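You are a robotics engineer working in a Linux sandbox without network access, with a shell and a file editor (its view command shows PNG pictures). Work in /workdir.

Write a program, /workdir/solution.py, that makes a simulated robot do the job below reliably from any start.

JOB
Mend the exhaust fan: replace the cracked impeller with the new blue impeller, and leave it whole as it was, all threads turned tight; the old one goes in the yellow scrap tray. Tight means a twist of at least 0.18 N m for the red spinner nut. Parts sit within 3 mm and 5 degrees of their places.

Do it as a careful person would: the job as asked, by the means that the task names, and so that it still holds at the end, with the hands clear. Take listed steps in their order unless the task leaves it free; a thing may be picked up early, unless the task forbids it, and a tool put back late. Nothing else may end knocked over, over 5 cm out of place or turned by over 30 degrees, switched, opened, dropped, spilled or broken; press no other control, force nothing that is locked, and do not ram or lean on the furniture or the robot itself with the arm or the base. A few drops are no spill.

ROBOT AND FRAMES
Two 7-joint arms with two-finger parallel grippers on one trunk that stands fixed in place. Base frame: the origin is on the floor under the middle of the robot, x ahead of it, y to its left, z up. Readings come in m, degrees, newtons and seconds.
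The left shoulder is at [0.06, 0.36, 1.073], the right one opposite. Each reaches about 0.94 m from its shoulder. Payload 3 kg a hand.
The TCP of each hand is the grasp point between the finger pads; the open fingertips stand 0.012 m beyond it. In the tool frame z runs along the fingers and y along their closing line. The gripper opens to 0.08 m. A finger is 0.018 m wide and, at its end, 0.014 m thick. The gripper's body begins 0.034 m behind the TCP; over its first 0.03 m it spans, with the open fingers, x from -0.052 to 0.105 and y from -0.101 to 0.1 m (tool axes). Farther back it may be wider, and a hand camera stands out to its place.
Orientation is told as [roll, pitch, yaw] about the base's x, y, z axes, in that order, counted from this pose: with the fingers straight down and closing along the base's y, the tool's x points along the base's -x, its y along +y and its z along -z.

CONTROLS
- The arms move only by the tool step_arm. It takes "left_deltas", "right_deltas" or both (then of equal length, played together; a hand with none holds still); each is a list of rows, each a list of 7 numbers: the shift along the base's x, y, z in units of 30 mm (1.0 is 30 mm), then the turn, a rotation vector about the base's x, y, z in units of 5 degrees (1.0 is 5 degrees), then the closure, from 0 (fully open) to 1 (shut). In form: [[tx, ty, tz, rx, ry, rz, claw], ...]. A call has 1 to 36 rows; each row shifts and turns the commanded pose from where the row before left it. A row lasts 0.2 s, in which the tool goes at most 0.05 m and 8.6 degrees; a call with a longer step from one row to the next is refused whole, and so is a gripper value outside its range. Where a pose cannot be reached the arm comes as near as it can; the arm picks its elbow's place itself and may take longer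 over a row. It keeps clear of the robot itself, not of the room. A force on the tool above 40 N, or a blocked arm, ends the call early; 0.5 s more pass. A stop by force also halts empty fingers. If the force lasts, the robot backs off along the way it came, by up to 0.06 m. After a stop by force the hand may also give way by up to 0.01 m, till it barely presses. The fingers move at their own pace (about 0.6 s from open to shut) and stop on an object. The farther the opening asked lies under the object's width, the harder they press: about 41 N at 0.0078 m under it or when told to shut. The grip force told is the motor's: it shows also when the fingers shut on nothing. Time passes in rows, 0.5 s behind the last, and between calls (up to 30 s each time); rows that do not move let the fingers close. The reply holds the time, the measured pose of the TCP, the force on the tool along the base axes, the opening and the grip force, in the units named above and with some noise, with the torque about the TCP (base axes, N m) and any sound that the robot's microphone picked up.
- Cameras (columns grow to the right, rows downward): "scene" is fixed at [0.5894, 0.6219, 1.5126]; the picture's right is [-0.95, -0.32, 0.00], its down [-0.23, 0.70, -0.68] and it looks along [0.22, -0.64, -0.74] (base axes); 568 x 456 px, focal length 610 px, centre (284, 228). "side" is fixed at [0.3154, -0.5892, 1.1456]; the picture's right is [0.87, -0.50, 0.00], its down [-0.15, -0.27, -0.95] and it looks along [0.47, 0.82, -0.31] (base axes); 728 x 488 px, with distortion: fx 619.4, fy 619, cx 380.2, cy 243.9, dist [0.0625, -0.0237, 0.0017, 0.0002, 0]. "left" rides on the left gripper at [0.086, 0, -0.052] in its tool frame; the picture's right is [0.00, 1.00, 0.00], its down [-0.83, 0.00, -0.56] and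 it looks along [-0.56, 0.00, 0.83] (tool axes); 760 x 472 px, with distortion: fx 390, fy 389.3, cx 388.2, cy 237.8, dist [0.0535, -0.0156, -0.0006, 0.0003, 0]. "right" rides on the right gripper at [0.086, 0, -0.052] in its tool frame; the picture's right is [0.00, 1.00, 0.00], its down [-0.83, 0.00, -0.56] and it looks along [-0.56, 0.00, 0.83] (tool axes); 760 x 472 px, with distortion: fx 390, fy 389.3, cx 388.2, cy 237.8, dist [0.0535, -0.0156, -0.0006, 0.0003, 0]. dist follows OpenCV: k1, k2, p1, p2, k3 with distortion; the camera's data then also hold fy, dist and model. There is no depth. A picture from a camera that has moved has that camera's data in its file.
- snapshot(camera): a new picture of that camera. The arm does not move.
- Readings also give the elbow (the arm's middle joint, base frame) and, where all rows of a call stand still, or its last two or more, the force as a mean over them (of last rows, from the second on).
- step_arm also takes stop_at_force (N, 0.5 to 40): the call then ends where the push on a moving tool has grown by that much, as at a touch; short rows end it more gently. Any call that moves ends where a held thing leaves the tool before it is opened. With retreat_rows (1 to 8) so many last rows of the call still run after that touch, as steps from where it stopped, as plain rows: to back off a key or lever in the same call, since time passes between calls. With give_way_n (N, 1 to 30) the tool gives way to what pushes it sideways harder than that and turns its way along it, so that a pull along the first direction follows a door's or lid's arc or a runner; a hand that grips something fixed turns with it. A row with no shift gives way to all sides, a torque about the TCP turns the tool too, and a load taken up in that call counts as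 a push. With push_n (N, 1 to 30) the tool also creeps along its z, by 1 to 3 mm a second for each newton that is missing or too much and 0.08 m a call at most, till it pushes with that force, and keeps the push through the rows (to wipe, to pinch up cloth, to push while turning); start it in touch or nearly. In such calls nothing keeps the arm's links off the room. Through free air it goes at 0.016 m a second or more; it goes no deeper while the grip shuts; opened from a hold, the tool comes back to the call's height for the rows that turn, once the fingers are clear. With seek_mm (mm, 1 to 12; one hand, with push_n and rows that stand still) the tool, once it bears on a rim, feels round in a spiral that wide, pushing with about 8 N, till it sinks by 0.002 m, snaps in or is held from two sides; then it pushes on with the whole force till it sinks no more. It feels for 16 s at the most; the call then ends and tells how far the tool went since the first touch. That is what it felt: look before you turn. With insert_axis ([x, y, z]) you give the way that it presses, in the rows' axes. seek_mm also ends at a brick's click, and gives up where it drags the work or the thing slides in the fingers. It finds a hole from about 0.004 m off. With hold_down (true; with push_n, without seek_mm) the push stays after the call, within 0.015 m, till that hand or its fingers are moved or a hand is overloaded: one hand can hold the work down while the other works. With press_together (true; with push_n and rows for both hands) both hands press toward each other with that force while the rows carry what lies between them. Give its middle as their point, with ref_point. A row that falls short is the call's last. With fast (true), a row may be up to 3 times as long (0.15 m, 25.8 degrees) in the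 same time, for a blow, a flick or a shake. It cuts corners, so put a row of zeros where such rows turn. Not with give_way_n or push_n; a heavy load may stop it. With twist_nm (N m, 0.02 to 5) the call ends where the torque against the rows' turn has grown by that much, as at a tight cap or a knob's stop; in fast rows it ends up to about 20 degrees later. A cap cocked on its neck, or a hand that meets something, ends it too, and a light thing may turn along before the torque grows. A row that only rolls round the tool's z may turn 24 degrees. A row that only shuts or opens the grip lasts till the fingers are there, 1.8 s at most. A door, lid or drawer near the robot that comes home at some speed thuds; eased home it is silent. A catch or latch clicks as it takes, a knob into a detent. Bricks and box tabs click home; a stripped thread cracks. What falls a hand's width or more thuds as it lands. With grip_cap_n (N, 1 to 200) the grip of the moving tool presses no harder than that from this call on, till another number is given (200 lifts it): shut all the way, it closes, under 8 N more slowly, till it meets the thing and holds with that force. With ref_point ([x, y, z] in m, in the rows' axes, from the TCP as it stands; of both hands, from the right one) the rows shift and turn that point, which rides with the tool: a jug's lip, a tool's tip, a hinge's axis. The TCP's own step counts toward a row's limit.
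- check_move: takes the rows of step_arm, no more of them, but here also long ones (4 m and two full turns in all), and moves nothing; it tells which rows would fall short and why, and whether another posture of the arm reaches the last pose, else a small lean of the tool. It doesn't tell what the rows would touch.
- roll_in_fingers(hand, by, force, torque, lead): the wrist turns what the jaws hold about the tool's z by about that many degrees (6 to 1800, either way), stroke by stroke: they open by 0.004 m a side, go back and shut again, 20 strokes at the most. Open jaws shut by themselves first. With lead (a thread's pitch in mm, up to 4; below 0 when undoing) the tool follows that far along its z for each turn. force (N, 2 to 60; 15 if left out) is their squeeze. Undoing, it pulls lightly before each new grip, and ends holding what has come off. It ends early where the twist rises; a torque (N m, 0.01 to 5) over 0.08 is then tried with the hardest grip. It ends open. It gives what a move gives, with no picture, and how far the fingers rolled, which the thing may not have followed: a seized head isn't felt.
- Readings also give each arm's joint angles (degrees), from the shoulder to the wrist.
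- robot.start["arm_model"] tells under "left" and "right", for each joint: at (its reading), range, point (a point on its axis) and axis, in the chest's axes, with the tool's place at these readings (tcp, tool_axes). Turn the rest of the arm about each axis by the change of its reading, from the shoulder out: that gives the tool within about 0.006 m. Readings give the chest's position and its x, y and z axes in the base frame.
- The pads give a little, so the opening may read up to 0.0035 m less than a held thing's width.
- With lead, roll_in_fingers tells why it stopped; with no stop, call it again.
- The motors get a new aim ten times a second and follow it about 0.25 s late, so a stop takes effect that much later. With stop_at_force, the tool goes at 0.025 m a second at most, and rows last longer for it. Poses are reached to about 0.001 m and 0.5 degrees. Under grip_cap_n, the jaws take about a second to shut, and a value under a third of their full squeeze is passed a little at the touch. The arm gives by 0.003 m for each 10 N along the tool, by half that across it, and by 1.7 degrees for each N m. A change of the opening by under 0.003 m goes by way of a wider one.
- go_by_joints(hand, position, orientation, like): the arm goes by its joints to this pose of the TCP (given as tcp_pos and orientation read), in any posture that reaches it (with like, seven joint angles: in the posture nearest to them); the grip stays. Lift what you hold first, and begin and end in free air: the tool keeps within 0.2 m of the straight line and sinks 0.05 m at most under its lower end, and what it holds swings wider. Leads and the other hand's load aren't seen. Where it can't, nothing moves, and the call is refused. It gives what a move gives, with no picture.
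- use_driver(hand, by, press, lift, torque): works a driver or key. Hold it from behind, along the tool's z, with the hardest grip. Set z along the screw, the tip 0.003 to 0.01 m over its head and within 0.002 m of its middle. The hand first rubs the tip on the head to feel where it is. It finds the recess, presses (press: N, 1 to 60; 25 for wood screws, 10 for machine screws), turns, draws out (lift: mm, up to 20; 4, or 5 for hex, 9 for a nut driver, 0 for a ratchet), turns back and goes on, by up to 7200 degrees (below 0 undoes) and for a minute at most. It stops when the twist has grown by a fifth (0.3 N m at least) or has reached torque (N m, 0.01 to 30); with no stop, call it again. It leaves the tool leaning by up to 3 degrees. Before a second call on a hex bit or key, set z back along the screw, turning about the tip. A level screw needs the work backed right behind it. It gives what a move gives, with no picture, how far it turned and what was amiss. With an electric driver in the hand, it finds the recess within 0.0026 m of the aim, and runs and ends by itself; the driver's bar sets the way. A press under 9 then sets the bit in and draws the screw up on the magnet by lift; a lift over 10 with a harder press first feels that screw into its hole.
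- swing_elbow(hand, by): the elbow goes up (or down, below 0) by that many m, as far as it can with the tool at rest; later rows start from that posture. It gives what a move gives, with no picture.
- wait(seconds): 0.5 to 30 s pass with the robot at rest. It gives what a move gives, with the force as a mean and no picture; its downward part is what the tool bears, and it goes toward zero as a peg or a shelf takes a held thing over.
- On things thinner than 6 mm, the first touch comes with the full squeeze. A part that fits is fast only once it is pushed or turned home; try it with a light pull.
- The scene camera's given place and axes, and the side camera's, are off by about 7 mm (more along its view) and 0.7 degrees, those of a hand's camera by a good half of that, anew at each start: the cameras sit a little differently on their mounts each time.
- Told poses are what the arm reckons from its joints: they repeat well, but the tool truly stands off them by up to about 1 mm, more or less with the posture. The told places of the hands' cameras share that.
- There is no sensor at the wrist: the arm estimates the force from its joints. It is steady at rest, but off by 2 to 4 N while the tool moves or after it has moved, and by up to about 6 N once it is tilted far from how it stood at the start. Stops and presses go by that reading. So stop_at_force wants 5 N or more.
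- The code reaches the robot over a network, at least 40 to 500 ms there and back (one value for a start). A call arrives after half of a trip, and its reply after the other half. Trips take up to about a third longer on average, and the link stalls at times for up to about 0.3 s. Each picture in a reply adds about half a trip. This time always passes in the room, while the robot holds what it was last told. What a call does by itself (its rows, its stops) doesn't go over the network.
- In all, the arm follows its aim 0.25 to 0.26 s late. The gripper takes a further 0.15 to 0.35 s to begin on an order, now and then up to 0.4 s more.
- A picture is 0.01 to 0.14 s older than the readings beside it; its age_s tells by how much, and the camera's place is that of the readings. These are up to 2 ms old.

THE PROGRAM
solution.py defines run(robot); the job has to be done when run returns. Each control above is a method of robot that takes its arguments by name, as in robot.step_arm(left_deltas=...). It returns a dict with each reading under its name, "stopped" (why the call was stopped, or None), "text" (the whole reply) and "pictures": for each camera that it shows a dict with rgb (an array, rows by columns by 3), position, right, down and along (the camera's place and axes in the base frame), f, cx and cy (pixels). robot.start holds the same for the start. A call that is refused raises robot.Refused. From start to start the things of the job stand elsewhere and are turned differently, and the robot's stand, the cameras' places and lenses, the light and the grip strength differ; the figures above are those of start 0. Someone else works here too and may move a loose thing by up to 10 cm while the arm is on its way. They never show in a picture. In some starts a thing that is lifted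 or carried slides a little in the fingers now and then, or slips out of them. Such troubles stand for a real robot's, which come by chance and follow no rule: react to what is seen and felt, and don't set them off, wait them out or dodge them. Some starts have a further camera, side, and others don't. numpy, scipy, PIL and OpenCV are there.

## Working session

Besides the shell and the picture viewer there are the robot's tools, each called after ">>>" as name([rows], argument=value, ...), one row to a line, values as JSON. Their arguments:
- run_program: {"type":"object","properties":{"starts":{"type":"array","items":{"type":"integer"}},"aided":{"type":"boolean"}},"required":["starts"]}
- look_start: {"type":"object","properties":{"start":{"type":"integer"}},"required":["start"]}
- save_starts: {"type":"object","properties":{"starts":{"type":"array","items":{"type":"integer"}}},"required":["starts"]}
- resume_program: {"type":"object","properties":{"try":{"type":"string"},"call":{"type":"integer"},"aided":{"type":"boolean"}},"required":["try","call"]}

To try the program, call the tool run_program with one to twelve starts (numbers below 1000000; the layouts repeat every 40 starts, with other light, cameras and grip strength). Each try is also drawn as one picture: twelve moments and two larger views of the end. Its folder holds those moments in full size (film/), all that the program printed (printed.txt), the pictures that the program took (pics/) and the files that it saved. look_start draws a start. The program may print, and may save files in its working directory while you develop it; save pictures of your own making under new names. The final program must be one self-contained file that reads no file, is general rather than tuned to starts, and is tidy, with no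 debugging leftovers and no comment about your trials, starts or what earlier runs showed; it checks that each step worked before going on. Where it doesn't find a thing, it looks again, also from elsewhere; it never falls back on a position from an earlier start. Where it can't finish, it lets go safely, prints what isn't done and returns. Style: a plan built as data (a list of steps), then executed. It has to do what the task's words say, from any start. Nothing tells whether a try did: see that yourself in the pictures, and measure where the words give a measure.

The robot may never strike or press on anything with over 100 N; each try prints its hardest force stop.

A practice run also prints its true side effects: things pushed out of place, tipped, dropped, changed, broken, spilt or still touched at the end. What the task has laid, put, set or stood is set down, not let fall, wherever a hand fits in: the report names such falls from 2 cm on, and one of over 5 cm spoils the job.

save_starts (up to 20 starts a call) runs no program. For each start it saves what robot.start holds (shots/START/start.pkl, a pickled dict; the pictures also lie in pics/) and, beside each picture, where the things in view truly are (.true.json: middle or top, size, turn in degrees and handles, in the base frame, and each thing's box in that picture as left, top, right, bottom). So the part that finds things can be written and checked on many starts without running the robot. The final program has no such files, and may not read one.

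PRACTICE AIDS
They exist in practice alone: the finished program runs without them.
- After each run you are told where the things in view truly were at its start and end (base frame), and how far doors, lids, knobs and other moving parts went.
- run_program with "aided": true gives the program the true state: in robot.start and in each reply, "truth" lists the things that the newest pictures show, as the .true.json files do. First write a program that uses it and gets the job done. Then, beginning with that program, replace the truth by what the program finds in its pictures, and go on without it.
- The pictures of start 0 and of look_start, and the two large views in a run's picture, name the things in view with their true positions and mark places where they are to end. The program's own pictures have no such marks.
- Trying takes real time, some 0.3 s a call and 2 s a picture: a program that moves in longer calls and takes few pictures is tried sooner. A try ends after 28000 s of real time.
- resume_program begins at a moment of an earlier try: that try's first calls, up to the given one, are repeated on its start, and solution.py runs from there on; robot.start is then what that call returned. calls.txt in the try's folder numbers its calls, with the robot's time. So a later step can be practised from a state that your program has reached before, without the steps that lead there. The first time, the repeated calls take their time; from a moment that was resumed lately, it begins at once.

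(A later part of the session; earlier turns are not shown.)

View /tmp/slips_267732.png

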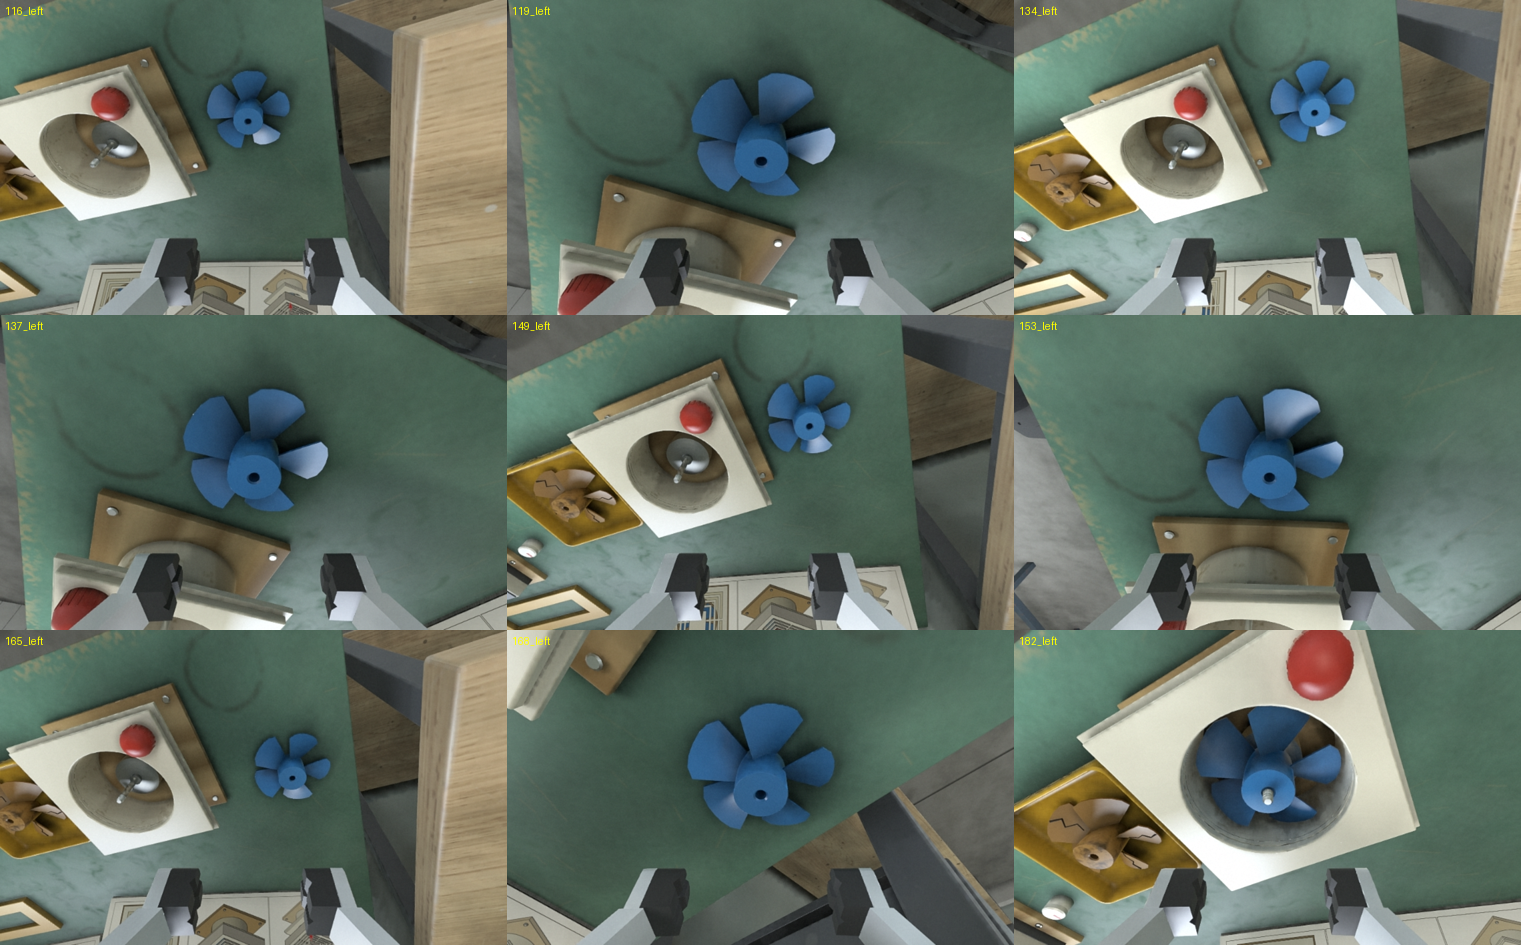

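>>> run_program(starts=[412014,58822,730427,266038,901203,147624,583239,35626,679613,820017])

```text
start 412014: the program ran to its end; ended at 508 s after 172 calls; force stops 0; side effects: none; picture: runs/035_start412014/film.png
truly, at the start (base frame, m): new blue impeller middle [0.639, 0.169, 0.756], turned -101.0 degrees; red spinner nut middle [0.685, 0.01, 0.815], turned -90.0 degrees; white grille middle [0.685, 0.01, 0.822], turned -90.0 degrees; cracked impeller middle [0.685, 0.008, 0.79], turned -90.0 degrees; scrap top [0.695, -0.165, 0.744], turned -90.0 degrees; kitchen scale tare button middle [0.724, 0.415, 0.899], slid to -0.0 (shut 0.0, open 0.002); kitchen scale middle [0.81, 0.47, 0.889], turned -90.0 degrees; white outlet module middle [0.64, -0.33, 0.754], turned -90.0 degrees; white switch module middle [0.64, -0.399, 0.756], turned -90.0 degrees; yellow scrap tray middle [0.695, -0.165, 0.752], turned -90.0 degrees; speed knob middle [0.75, -0.305, 0.749], turned -90.0 degrees; black fuse module middle [0.64, -0.456, 0.758], turned -90.0 degrees; white switch module middle [0.64, -0.513, 0.756], turned -90.0 degrees
truly, at the end (base frame, m): new blue impeller middle [0.685, 0.008, 0.79], turned -81.0 degrees; red spinner nut middle [0.685, 0.01, 0.815], turned 84.0 degrees; white grille middle [0.685, 0.01, 0.822], turned -90.0 degrees; cracked impeller middle [0.695, -0.166, 0.76], turned -23.0 degrees; scrap top [0.695, -0.165, 0.744], turned -90.0 degrees; kitchen scale tare button middle [0.724, 0.415, 0.899], slid to -0.0 (shut 0.0, open 0.002); white switch module middle [0.64, -0.399, 0.756], turned -90.0 degrees; white outlet module middle [0.64, -0.33, 0.754], turned -90.0 degrees; black fuse module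 middle [0.64, -0.456, 0.758], turned -90.0 degrees; white switch module middle [0.64, -0.513, 0.756], turned -90.0 degrees; kitchen scale middle [0.81, 0.47, 0.889], turned -90.0 degrees; grey regulator module middle [0.64, -0.582, 0.759], turned -90.0 degrees; speed knob middle [0.75, -0.305, 0.749], turned -90.0 degrees
truly, parts that move: kitchen scale tare button slides from 0 (shut) to 2 (open) mm: -0 at the start, -0 to -0 on the way, -0 at the end; right test bench drawer slides from 0 (shut) to 385 (open) mm: 0 at the start, 0 to 0 on the way, 0 at the end; red test button slides from 0 (shut) to 4 (open) mm: -0 at the start, -0 to -0 on the way, -0 at the end; tester power switch slides from 0 (shut) to 18 (open) mm: 0 at the start, 0 to 0 on the way, 0 at the end; tester needle turns from 0 (shut) to 95 (open) degrees: 0 at the start, 0 to 0 on the way, 0 at the end
The nut held against a twist of 0.21 N m.
The fan is mended.

start 58822: the program ran to its end; ended at 473 s after 190 calls; force stops 0; side effects: none; picture: runs/035_start58822/film.png
truly, at the start (base frame, m): new blue impeller middle [0.661, 0.019, 0.756], turned 31.0 degrees; red spinner nut middle [0.685, -0.14, 0.815], turned -90.0 degrees; white grille middle [0.685, -0.14, 0.822], turned -90.0 degrees; cracked impeller middle [0.685, -0.142, 0.79], turned -90.0 degrees; scrap top [0.695, -0.315, 0.744], turned -90.0 degrees; white outlet module middle [0.64, -0.48, 0.754], turned -90.0 degrees; kitchen scale tare button middle [0.724, 0.265, 0.899], slid to -0.0 (shut 0.0, open 0.002); yellow scrap tray middle [0.695, -0.315, 0.752], turned -90.0 degrees; white switch module middle [0.64, -0.549, 0.756], turned -90.0 degrees
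truly, at the end (base frame, m): new blue impeller middle [0.687, -0.141, 0.79], turned -11.0 degrees; red spinner nut middle [0.685, -0.14, 0.815], turned 84.0 degrees; white grille middle [0.685, -0.14, 0.822], turned -90.0 degrees; cracked impeller middle [0.695, -0.314, 0.76], turned -37.0 degrees; scrap top [0.695, -0.315, 0.744], turned -90.0 degrees; kitchen scale tare button middle [0.724, 0.265, 0.899], slid to -0.0 (shut 0.0, open 0.002); white outlet module middle [0.64, -0.48, 0.754], turned -90.0 degrees; kitchen scale middle [0.81, 0.32, 0.889], turned -90.0 degrees; yellow scrap tray middle [0.695, -0.315, 0.752], turned -90.0 degrees; white switch module middle [0.64, -0.549, 0.756], turned -90.0 degrees; black fuse module middle [0.64, -0.606, 0.758], turned -90.0 degrees
truly, parts that move: kitchen scale tare button slides from 0 (shut) to 2 (open) mm: -0 at the start, -0 to -0 on the way, -0 at the end; right test bench drawer slides from 0 (shut) to 385 (open) mm: 0 at the start, 0 to 0 on the way, 0 at the end; red test button slides from 0 (shut) to 4 (open) mm: -0 at the start, -0 to -0 on the way, -0 at the end; tester power switch slides from 0 (shut) to 18 (open) mm: 0 at the start, 0 to 0 on the way, 0 at the end; tester needle turns from 0 (shut) to 95 (open) degrees: 0 at the start, 0 to 0 on the way, 0 at the end; heat knob turns from 0 (shut) to 270 (open) degrees: 0 at the start, 0 to 0 on the way, 0 at the end
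The nut held against a twist of 0.21 N m.
Could not put the grille on: the fingers did not close on the grille (gap 0.000 m).
The fan is mended.

start 730427: the program ran to its end; ended at 475 s after 192 calls; force stops 0; side effects: none; picture: runs/035_start730427/film.png
truly, at the start (base frame, m): new blue impeller middle [0.807, 0.225, 0.756], turned 95.0 degrees; red spinner nut middle [0.785, 0.06, 0.815], turned -90.0 degrees; white grille middle [0.785, 0.06, 0.822], turned -90.0 degrees; cracked impeller middle [0.785, 0.058, 0.79], turned -90.0 degrees; scrap top [0.795, -0.115, 0.744], turned -90.0 degrees; white outlet module middle [0.74, -0.28, 0.754], turned -90.0 degrees; kitchen scale tare button middle [0.824, 0.465, 0.899], slid to -0.0 (shut 0.0, open 0.002); yellow scrap tray middle [0.795, -0.115, 0.752], turned -90.0 degrees; white switch module middle [0.74, -0.349, 0.756], turned -90.0 degrees; speed knob middle [0.85, -0.255, 0.749], turned -90.0 degrees; black fuse module middle [0.74, -0.406, 0.758], turned -90.0 degrees; white switch module middle [0.74, -0.463, 0.756], turned -90.0 degrees
truly, at the end (base frame, m): new blue impeller middle [0.787, 0.06, 0.79], turned -7.0 degrees; red spinner nut middle [0.785, 0.06, 0.815], turned 95.0 degrees; white grille middle [0.785, 0.06, 0.822], turned -90.0 degrees; cracked impeller middle [0.795, -0.118, 0.76], turned -74.0 degrees; scrap top [0.795, -0.115, 0.744], turned -90.0 degrees; kitchen scale tare button middle [0.824, 0.465, 0.899], slid to -0.0 (shut 0.0, open 0.002); white switch module middle [0.74, -0.349, 0.756], turned -90.0 degrees; black fuse module middle [0.74, -0.406, 0.758], turned -90.0 degrees; white outlet module middle [0.74, -0.28, 0.754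], turned -90.0 degrees; white switch module middle [0.74, -0.463, 0.756], turned -90.0 degrees
truly, parts that move: kitchen scale tare button slides from 0 (shut) to 2 (open) mm: -0 at the start, -0 to -0 on the way, -0 at the end; right test bench drawer slides from 0 (shut) to 385 (open) mm: 0 at the start, 0 to 0 on the way, 0 at the end; red test button slides from 0 (shut) to 4 (open) mm: -0 at the start, -0 to -0 on the way, -0 at the end; tester power switch slides from 0 (shut) to 18 (open) mm: 0 at the start, 0 to 0 on the way, 0 at the end; tester needle turns from 0 (shut) to 95 (open) degrees: 0 at the start, 0 to 0 on the way, 0 at the end
Could not take the grille off: the grille slipped out of the fingers.
The nut held against a twist of 0.21 N m.
The fan is mended.

start 266038: the program ran to its end; ended at 448 s after 175 calls; force stops 0; side effects: none; picture: runs/035_start266038/film.png
truly, at the start (base frame, m): new blue impeller middle [0.811, 0.087, 0.756], turned -15.0 degrees; red spinner nut middle [0.685, -0.04, 0.815], turned -90.0 degrees; white grille middle [0.685, -0.04, 0.822], turned -90.0 degrees; cracked impeller middle [0.685, -0.042, 0.79], turned -90.0 degrees; scrap top [0.695, -0.215, 0.744], turned -90.0 degrees; kitchen scale tare button middle [0.724, 0.365, 0.899], slid to -0.0 (shut 0.0, open 0.002); white outlet module middle [0.64, -0.38, 0.754], turned -90.0 degrees; kitchen scale middle [0.81, 0.42, 0.889], turned -90.0 degrees; yellow scrap tray middle [0.695, -0.215, 0.752], turned -90.0 degrees; white switch module middle [0.64, -0.449, 0.756], turned -90.0 degrees; speed knob middle [0.75, -0.355, 0.749], turned -90.0 degrees; black fuse module middle [0.64, -0.506, 0.758], turned -90.0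 degrees; white switch module middle [0.64, -0.563, 0.756], turned -90.0 degrees
truly, at the end (base frame, m): new blue impeller middle [0.687, -0.04, 0.79], turned 2.0 degrees; red spinner nut middle [0.685, -0.04, 0.815], turned 90.0 degrees; white grille middle [0.685, -0.04, 0.822], turned -90.0 degrees; cracked impeller middle [0.696, -0.217, 0.76], turned -48.0 degrees; scrap top [0.695, -0.215, 0.744], turned -90.0 degrees; kitchen scale tare button middle [0.724, 0.365, 0.899], slid to -0.0 (shut 0.0, open 0.002); white outlet module middle [0.64, -0.38, 0.754], turned -90.0 degrees; white switch module middle [0.64, -0.449, 0.756], turned -90.0 degrees; black fuse module middle [0.64, -0.506, 0.758], turned -90.0 degrees; kitchen scale middle [0.81, 0.42, 0.889], turned -90.0 degrees; white switch module middle [0.64, -0.563, 0.756], turned -90.0 degrees; yellow scrap tray middle [0.695, -0.215, 0.752], turned -90.0 degrees; speed knob middle [0.75, -0.355, 0.749], turned -90.0 degrees
truly, parts that move: kitchen scale tare button slides from 0 (shut) to 2 (open) mm: -0 at the start, -0 to -0 on the way, -0 at the end; right test bench drawer slides from 0 (shut) to 385 (open) mm: 0 at the start, 0 to 0 on the way, 0 at the end; red test button slides from 0 (shut) to 4 (open) mm: -0 at the start, -0 to -0 on the way, -0 at the end; tester power switch slides from 0 (shut) to 18 (open) mm: 0 at the start, 0 to 0 on the way, 0 at the end; tester needle turns from 0 (shut) to 95 (open) degrees: 0 at the start, 0 to 0 on the way, 0 at the end
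The nut held against a twist of 0.21 N m.
The fan is mended.

start 901203: the program ran to its end; ended at 451 s after 171 calls; force stops 0; side effects: none; picture: runs/035_start901203/film.png
truly, at the start (base frame, m): new blue impeller middle [0.739, 0.179, 0.756], turned -9.0 degrees; red spinner nut middle [0.685, 0.01, 0.815], turned -90.0 degrees; white grille middle [0.685, 0.01, 0.822], turned -90.0 degrees; cracked impeller middle [0.685, 0.008, 0.79], turned -90.0 degrees; scrap top [0.695, -0.165, 0.744], turned -90.0 degrees; white outlet module middle [0.64, -0.33, 0.754], turned -90.0 degrees; white switch module middle [0.64, -0.399, 0.756], turned -90.0 degrees; black fuse module middle [0.64, -0.456, 0.758], turned -90.0 degrees; speed knob middle [0.75, -0.305, 0.749], turned -90.0 degrees; yellow scrap tray middle [0.695, -0.165, 0.752], turned -90.0 degrees; white switch module middle [0.64, -0.513, 0.756], turned -90.0 degrees; kitchen scale tare button middle [0.724, 0.415, 0.899], slid to -0.0 (shut 0.0, open 0.002); grey regulator module middle [0.64, -0.582, 0.759], turned -90.0 degrees; kitchen scale middle [0.81, 0.47, 0.889], turned -90.0 degrees; cover frame middle [0.905, -0.44, 0.745], turned -90.0 degrees
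truly, at the end (base frame, m): new blue impeller middle [0.685, 0.007, 0.79], turned -83.0 degrees; red spinner nut middle [0.685, 0.01, 0.815], turned 87.0 degrees; white grille middle [0.685, 0.01, 0.822], turned -90.0 degrees; cracked impeller middle [0.695, -0.165, 0.76], turned -15.0 degrees; scrap top [0.695, -0.165, 0.744], turned -90.0 degrees; kitchen scale tare button middle [0.724, 0.415, 0.899], slid to -0.0 (shut 0.0, open 0.002); white switch module middle [0.64, -0.399, 0.756], turned -90.0 degrees; white outlet module middle [0.64, -0.33, 0.754], turned -90.0 degrees; black fuse module middle [0.64, -0.456, 0.758], turned -90.0 degrees; white switch module middle [0.64, -0.513, 0.756], turned -90.0 degrees; kitchen scale middle [0.81, 0.47, 0.889], turned -90.0 degrees; grey regulator module middle [0.64, -0.582, 0.759], turned -90.0 degrees; speed knob middle [0.75, -0.305, 0.749], turned -90.0 degrees
truly, parts that move: kitchen scale tare button slides from 0 (shut) to 2 (open) mm: -0 at the start, -0 to -0 on the way, -0 at the end; right test bench drawer slides from 0 (shut) to 385 (open) mm: 0 at the start, 0 to 0 on the way, 0 at the end; red test button slides from 0 (shut) to 4 (open) mm: -0 at the start, -0 to -0 on the way, -0 at the end; tester power switch slides from 0 (shut) to 18 (open) mm: 0 at the start, 0 to 0 on the way, 0 at the end; tester needle turns from 0 (shut) to 95 (open) degrees: 0 at the start, 0 to 0 on the way, 0 at the end
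The nut held against a twist of 0.21 N m.
The fan is mended.

start 147624: the program ran to its end; ended at 471 s after 174 calls; force stops 0; side effects: none; picture: runs/035_start147624/film.png
truly, at the start (base frame, m): new blue impeller middle [0.828, 0.123, 0.756], turned 119.0 degrees; red spinner nut middle [0.735, -0.04, 0.815], turned -90.0 degrees; white grille middle [0.735, -0.04, 0.822], turned -90.0 degrees; cracked impeller middle [0.735, -0.042, 0.79], turned -90.0 degrees; scrap top [0.745, -0.215, 0.744], turned -90.0 degrees; white outlet module middle [0.69, -0.38, 0.754], turned -90.0 degrees; kitchen scale middle [0.86, 0.42, 0.889], turned -90.0 degrees; white switch module middle [0.69, -0.449, 0.756], turned -90.0 degrees; yellow scrap tray middle [0.745, -0.215, 0.752], turned -90.0 degrees; black fuse module middle [0.69, -0.506, 0.758], turned -90.0 degrees; speed knob middle [0.8, -0.355, 0.749], turned -90.0 degrees; white switch module middle [0.69, -0.563, 0.756], turned -90.0 degrees
truly, at the end (base frame, m): new blue impeller middle [0.734, -0.038, 0.79], turned 115.0 degrees; red spinner nut middle [0.735, -0.04, 0.815], turned 90.0 degrees; white grille middle [0.735, -0.04, 0.822], turned -90.0 degrees; cracked impeller middle [0.746, -0.215, 0.76], turned -46.0 degrees; scrap top [0.745, -0.215, 0.744], turned -90.0 degrees; white outlet module middle [0.69, -0.38, 0.754], turned -90.0 degrees; white switch module middle [0.69, -0.449, 0.756], turned -90.0 degrees; black fuse module middle [0.69, -0.506, 0.758], turned -90.0 degrees; white switch module middle [0.69, -0.563, 0.756], turned -90.0 degrees
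truly, parts that move: kitchen scale tare button slides from 0 (shut) to 2 (open) mm: -0 at the start, -0 to -0 on the way, -0 at the end; right test bench drawer slides from 0 (shut) to 385 (open) mm: 0 at the start, 0 to 0 on the way, 0 at the end; red test button slides from 0 (shut) to 4 (open) mm: -0 at the start, -0 to -0 on the way, -0 at the end; tester power switch slides from 0 (shut) to 18 (open) mm: 0 at the start, 0 to 0 on the way, 0 at the end; tester needle turns from 0 (shut) to 95 (open) degrees: 0 at the start, 0 to 0 on the way, 0 at the end; heat knob turns from 0 (shut) to 270 (open) degrees: 0 at the start, 0 to 0 on the way, 0 at the end
The nut held against a twist of 0.21 N m.
The fan is mended.

start 583239: the program ran to its end; ended at 474 s after 182 calls; force stops 0; side effects: none; picture: runs/035_start583239/film.png
truly, at the start (base frame, m): new blue impeller middle [0.71, 0.068, 0.756], turned -54.0 degrees; red spinner nut middle [0.735, -0.09, 0.815], turned -90.0 degrees; white grille middle [0.735, -0.09, 0.822], turned -90.0 degrees; cracked impeller middle [0.735, -0.092, 0.79], turned -90.0 degrees; scrap top [0.745, -0.265, 0.744], turned -90.0 degrees; kitchen scale tare button middle [0.774, 0.315, 0.899], slid to -0.0 (shut 0.0, open 0.002)
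truly, at the end (base frame, m): new blue impeller middle [0.734, -0.092, 0.79], turned -95.0 degrees; red spinner nut middle [0.735, -0.09, 0.815], turned 89.0 degrees; white grille middle [0.735, -0.09, 0.822], turned -90.0 degrees; cracked impeller middle [0.745, -0.264, 0.76], turned -45.0 degrees; scrap top [0.745, -0.265, 0.744], turned -90.0 degrees; kitchen scale tare button middle [0.774, 0.315, 0.899], slid to -0.0 (shut 0.0, open 0.002); white outlet module middle [0.69, -0.43, 0.754], turned -90.0 degrees; white switch module middle [0.69, -0.499, 0.756], turned -90.0 degrees; black fuse module middle [0.69, -0.556, 0.758], turned -90.0 degrees; kitchen scale middle [0.86, 0.37, 0.889], turned -90.0 degrees
truly, parts that move: kitchen scale tare button slides from 0 (shut) to 2 (open) mm: -0 at the start, -0 to -0 on the way, -0 at the end; right test bench drawer slides from 0 (shut) to 385 (open) mm: 0 at the start, 0 to 0 on the way, 0 at the end; red test button slides from 0 (shut) to 4 (open) mm: -0 at the start, -0 to -0 on the way, -0 at the end; tester power switch slides from 0 (shut) to 18 (open) mm: 0 at the start, 0 to 0 on the way, 0 at the end; tester needle turns from 0 (shut) to 95 (open) degrees: 0 at the start, 0 to 0 on the way, 0 at the end; heat knob turns from 0 (shut) to 270 (open) degrees: 0 at the start, 0 to 0 on the way, 0 at the end
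The nut held against a twist of 0.21 N m.
The fan is mended.

start 35626: the program ran to its end; ended at 528 s after 187 calls; force stops 0; side effects: none; picture: runs/035_start35626/film.png
truly, at the start (base frame, m): new blue impeller middle [0.65, 0.121, 0.756], turned -11.0 degrees; red spinner nut middle [0.735, -0.04, 0.815], turned -90.0 degrees; white grille middle [0.735, -0.04, 0.822], turned -90.0 degrees; cracked impeller middle [0.735, -0.042, 0.79], turned -90.0 degrees; scrap top [0.745, -0.215, 0.744], turned -90.0 degrees; kitchen scale tare button middle [0.774, 0.365, 0.899], slid to -0.0 (shut 0.0, open 0.002); kitchen scale middle [0.86, 0.42, 0.889], turned -90.0 degrees; white outlet module middle [0.69, -0.38, 0.754], turned -90.0 degrees; white switch module middle [0.69, -0.449, 0.756], turned -90.0 degrees; black fuse module middle [0.69, -0.506, 0.758], turned -90.0 degrees; yellow scrap tray middle [0.745, -0.215, 0.752], turned -90.0 degrees; speed knob middle [0.8, -0.355, 0.749], turned -90.0 degrees; white switch module middle [0.69, -0.563, 0.756], turned -90.0 degrees
truly, at the end (base frame, m): new blue impeller middle [0.735, -0.038, 0.79], turned 88.0 degrees; red spinner nut middle [0.735, -0.04, 0.815], turned 96.0 degrees; white grille middle [0.735, -0.04, 0.822], turned -90.0 degrees; cracked impeller middle [0.746, -0.217, 0.76], turned -45.0 degrees; scrap top [0.745, -0.215, 0.744], turned -90.0 degrees; kitchen scale tare button middle [0.774, 0.365, 0.899], slid to -0.0 (shut 0.0, open 0.002); white outlet module middle [0.69, -0.38, 0.754], turned -90.0 degrees; white switch module middle [0.69, -0.449, 0.756], turned -90.0 degrees; black fuse module middle [0.69, -0.506, 0.758], turned -90.0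 degrees; white switch module middle [0.69, -0.563, 0.756], turned -90.0 degrees
truly, parts that move: kitchen scale tare button slides from 0 (shut) to 2 (open) mm: -0 at the start, -0 to -0 on the way, -0 at the end; right test bench drawer slides from 0 (shut) to 385 (open) mm: 0 at the start, 0 to 0 on the way, 0 at the end; red test button slides from 0 (shut) to 4 (open) mm: -0 at the start, -0 to -0 on the way, -0 at the end; tester needle turns from 0 (shut) to 95 (open) degrees: 0 at the start, 0 to 0 on the way, 0 at the end; tester power switch slides from 0 (shut) to 18 (open) mm: 0 at the start, 0 to 0 on the way, 0 at the end
Could not fit the new impeller: the new impeller is no longer where it was seen.
The nut held against a twist of 0.21 N m.
The fan is mended.

start 679613: the program ran to its end; ended at 439 s after 171 calls; force stops 0; side effects: none; picture: runs/035_start679613/film.png
truly, at the start (base frame, m): new blue impeller middle [0.646, 0.184, 0.756], turned -148.0 degrees; red spinner nut middle [0.685, 0.01, 0.815], turned -90.0 degrees; white grille middle [0.685, 0.01, 0.822], turned -90.0 degrees; cracked impeller middle [0.685, 0.008, 0.79], turned -90.0 degrees; scrap top [0.695, -0.165, 0.744], turned -90.0 degrees; kitchen scale tare button middle [0.724, 0.415, 0.899], slid to -0.0 (shut 0.0, open 0.002); white outlet module middle [0.64, -0.33, 0.754], turned -90.0 degrees; white switch module middle [0.64, -0.399, 0.756], turned -90.0 degrees; black fuse module middle [0.64, -0.456, 0.758], turned -90.0 degrees; speed knob middle [0.75, -0.305, 0.749], turned -90.0 degrees; kitchen scale middle [0.81, 0.47, 0.889], turned -90.0 degrees; yellow scrap tray middle [0.695, -0.165, 0.752], turned -90.0 degrees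; white switch module middle [0.64, -0.513, 0.756], turned -90.0 degrees; grey regulator module middle [0.64, -0.582, 0.759], turned -90.0 degrees
truly, at the end (base frame, m): new blue impeller middle [0.684, 0.008, 0.79], turned -121.0 degrees; red spinner nut middle [0.685, 0.01, 0.815], turned 87.0 degrees; white grille middle [0.685, 0.01, 0.822], turned -90.0 degrees; cracked impeller middle [0.696, -0.168, 0.76], turned -7.0 degrees; scrap top [0.695, -0.165, 0.744], turned -90.0 degrees; kitchen scale tare button middle [0.724, 0.415, 0.899], slid to -0.0 (shut 0.0, open 0.002); white switch module middle [0.64, -0.399, 0.756], turned -90.0 degrees; white outlet module middle [0.64, -0.33, 0.754], turned -90.0 degrees; black fuse module middle [0.64, -0.456, 0.758], turned -90.0 degrees; white switch module middle [0.64, -0.513, 0.756], turned -90.0 degrees; kitchen scale middle [0.81, 0.47, 0.889], turned -90.0 degrees; grey regulator module middle [0.64, -0.582, 0.759], turned -90.0 degrees; speed knob middle [0.75, -0.305, 0.749], turned -90.0 degrees
truly, parts that move: kitchen scale tare button slides from 0 (shut) to 2 (open) mm: -0 at the start, -0 to -0 on the way, -0 at the end; right test bench drawer slides from 0 (shut) to 385 (open) mm: 0 at the start, 0 to 0 on the way, 0 at the end; red test button slides from 0 (shut) to 4 (open) mm: -0 at the start, -0 to -0 on the way, -0 at the end; tester power switch slides from 0 (shut) to 18 (open) mm: 0 at the start, 0 to 0 on the way, 0 at the end; tester needle turns from 0 (shut) to 95 (open) degrees: 0 at the start, 0 to 0 on the way, 0 at the end
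The nut held against a twist of 0.21 N m.
The fan is mended.

start 820017: the program ran to its end; ended at 457 s after 180 calls; force stops 0; side effects: none; picture: runs/035_start820017/film.png
truly, at the start (base frame, m): new blue impeller middle [0.637, 0.123, 0.756], turned -157.0 degrees; red spinner nut middle [0.685, -0.04, 0.815], turned -90.0 degrees; white grille middle [0.685, -0.04, 0.822], turned -90.0 degrees; cracked impeller middle [0.685, -0.042, 0.79], turned -90.0 degrees; scrap top [0.695, -0.215, 0.744], turned -90.0 degrees; kitchen scale tare button middle [0.724, 0.365, 0.899], slid to -0.0 (shut 0.0, open 0.002); kitchen scale middle [0.81, 0.42, 0.889], turned -90.0 degrees; white outlet module middle [0.64, -0.38, 0.754], turned -90.0 degrees; yellow scrap tray middle [0.695, -0.215, 0.752], turned -90.0 degrees; white switch module middle [0.64, -0.449, 0.756], turned -90.0 degrees
truly, at the end (base frame, m): new blue impeller middle [0.683, -0.04, 0.79], turned 171.0 degrees; red spinner nut middle [0.685, -0.04, 0.815], turned 90.0 degrees; white grille middle [0.685, -0.04, 0.822], turned -90.0 degrees; cracked impeller middle [0.695, -0.216, 0.76], turned -47.0 degrees; scrap top [0.695, -0.215, 0.744], turned -90.0 degrees; kitchen scale tare button middle [0.724, 0.365, 0.899], slid to -0.0 (shut 0.0, open 0.002); white outlet module middle [0.64, -0.38, 0.754], turned -90.0 degrees; white switch module middle [0.64, -0.449, 0.756], turned -90.0 degrees; black fuse module middle [0.64, -0.506, 0.758], turned -90.0 degrees; kitchen scale middle [0.81, 0.42, 0.889], turned -90.0 degrees; white switch module middle [0.64, -0.563, 0.756], turned -90.0 degrees; yellow scrap tray middle [0.695, -0.215, 0.752], turned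 -90.0 degrees; speed knob middle [0.75, -0.355, 0.749], turned -90.0 degrees
truly, parts that move: kitchen scale tare button slides from 0 (shut) to 2 (open) mm: -0 at the start, -0 to -0 on the way, -0 at the end; right test bench drawer slides from 0 (shut) to 385 (open) mm: 0 at the start, 0 to 0 on the way, 0 at the end; red test button slides from 0 (shut) to 4 (open) mm: -0 at the start, -0 to -0 on the way, -0 at the end; tester power switch slides from 0 (shut) to 18 (open) mm: 0 at the start, 0 to 0 on the way, 0 at the end; tester needle turns from 0 (shut) to 95 (open) degrees: 0 at the start, 0 to 0 on the way, 0 at the end
The nut held against a twist of 0.21 N m.
The fan is mended.
```

```bash
cd /workdir && for s in 035_start58822 035_start730427 035_start35626; do echo $s; ls runs/$s/pics | grep png | tr '\n' ' '; echo; done; echo; for d in runs/032_* runs/033_* runs/034_* runs/035_*; do cmp -s $d/solution.py solution.py || echo "DIFF $d"; grep -H "Could not" $d/printed.txt; done; echo; cat runs/03[2-5]_*/printed.txt | sort | uniq -c
```

```text
035_start58822
000_left.png 000_right.png 000_scene.png 000_side.png 004_left.png 006_left.png 009_left.png 013_right.png 016_right.png 018_right.png 027_left.png 029_left.png 031_left.png 042_left.png 050_left.png 092_right.png 095_right.png 106_right.png 112_right.png 115_left.png 120_right.png 134_right.png 136_right.png 139_right.png 188_left.png 191_left.png 202_left.png 205_left.png 216_left.png 226_left.png 
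035_start730427
000_left.png 000_right.png 000_scene.png 000_side.png 004_right.png 006_right.png 009_right.png 013_left.png 016_left.png 018_left.png 025_left.png 028_left.png 030_left.png 042_left.png 047_left.png 051_left.png 068_left.png 111_left.png 114_right.png 129_right.png 134_right.png 138_left.png 141_left.png 154_left.png 156_left.png 159_left.png 208_left.png 211_left.png 221_left.png 230_left.png 
035_start35626
000_left.png 000_right.png 000_scene.png 000_side.png 004_left.png 007_left.png 010_left.png 014_right.png 017_right.png 020_right.png 028_left.png 031_left.png 033_left.png 044_left.png 053_left.png 098_right.png 100_right.png 111_right.png 117_right.png 121_left.png 125_right.png 131_left.png 135_left.png 147_left.png 151_right.png 154_right.png 207_left.png 210_left.png 219_left.png 227_left.png 

runs/032_start695498/printed.txt:Could not fit the new impeller: the new impeller is no longer where it was seen.
runs/032_start798887/printed.txt:Could not fit the new impeller: the new impeller is no longer where it was seen.
runs/033_start618474/printed.txt:Could not put the grille on: the grille is no longer where it was seen.
runs/034_start267732/printed.txt:Could not fit the new impeller: the new impeller slipped out of the fingers.
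runs/034_start267732/printed.txt:Could not fit the new impeller: the new impeller slipped out of the fingers.
runs/034_start267732/printed.txt:Could not fit the new impeller: the fingers did not close on the new impeller (gap 0.000 m).
runs/034_start641832/printed.txt:Could not fit the new impeller: the new impeller is no longer where it was seen.
runs/035_start35626/printed.txt:Could not fit the new impeller: the new impeller is no longer where it was seen.
runs/035_start58822/printed.txt:Could not put the grille on: the fingers did not close on the grille (gap 0.000 m).
runs/035_start730427/printed.txt:Could not take the grille off: the grille slipped out of the fingers.

      1 Could not fit the new impeller: the fingers did not close on the new impeller (gap 0.000 m).
      4 Could not fit the new impeller: the new impeller is no longer where it was seen.
      2 Could not fit the new impeller: the new impeller slipped out of the fingers.
      1 Could not put the grille on: the fingers did not close on the grille (gap 0.000 m).
      1 Could not put the grille on: the grille is no longer where it was seen.
      1 Could not take the grille off: the grille slipped out of the fingers.
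     40 The fan is mended.
     40 The nut held against a twist of 0.21 N m.
```

View /workdir/runs/035_start58822/film.png

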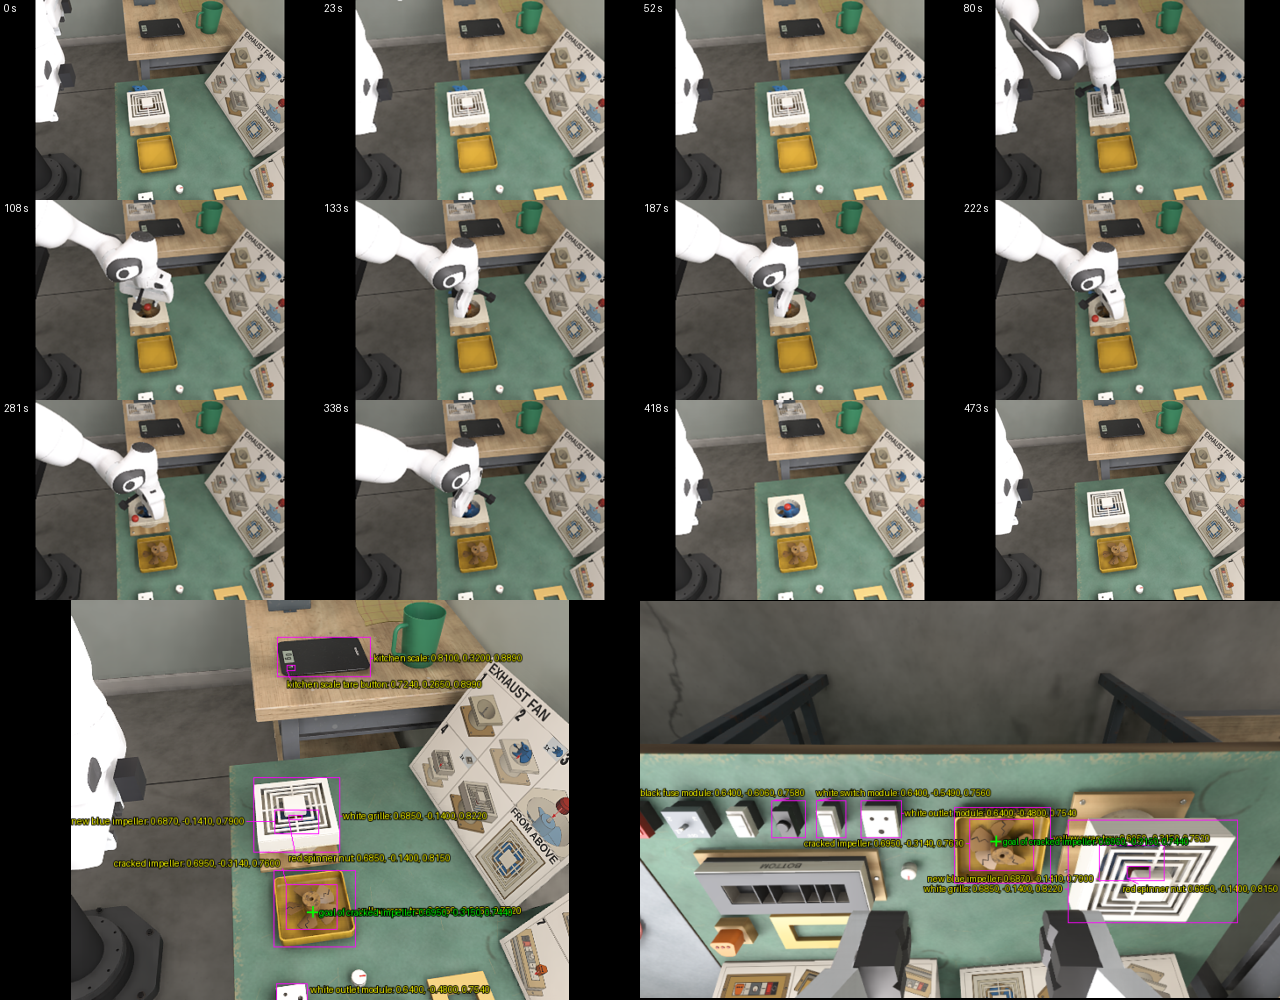

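```bash
cd /workdir && python -c "
from PIL import Image, ImageDraw
rows=[('035_start58822',['188_left','191_left','202_left','205_left']),
      ('035_start730427',['030_left','042_left','047_left','051_left']),
      ('035_start35626',['121_left','125_right','131_left','135_left'])]
W,H=420,261
m=Image.new('RGB',(W*4,H*3))
for r,(d,n) in enumerate(rows):
  for i,k in enumerate(n):
    im=Image.open('runs/'+d+'/pics/'+k+'.png').convert('RGB').resize((W,H))
    ImageDraw.Draw(im).text((5,5),d[4:]+' '+k,fill=(255,255,0))
    m.paste(im,(i*W,r*H))
m.save('/tmp/retries_035.png')
"
```

```text
(no output)
```

View /tmp/retries_035.png

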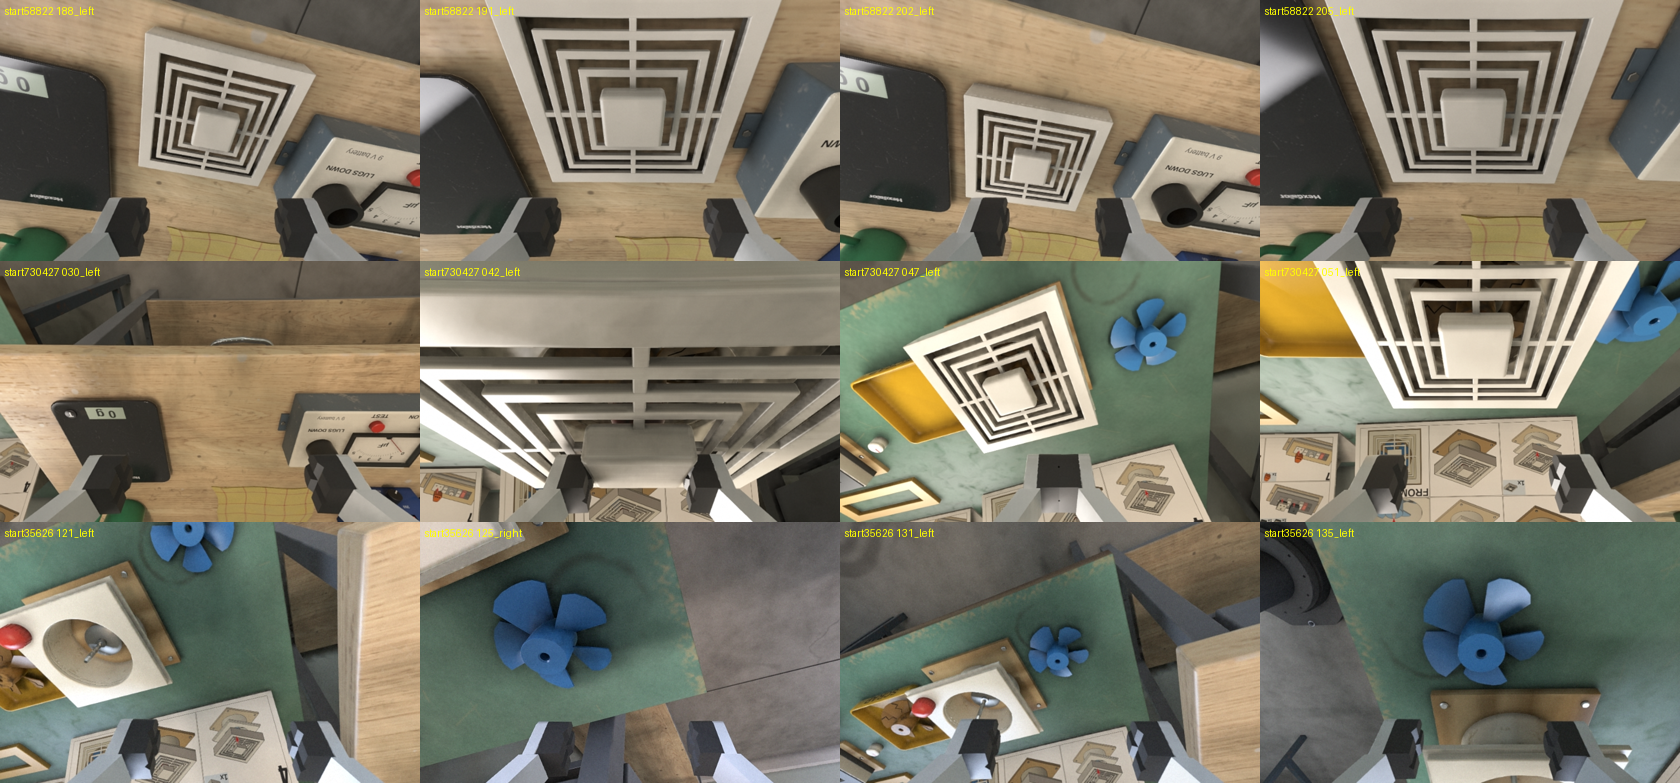

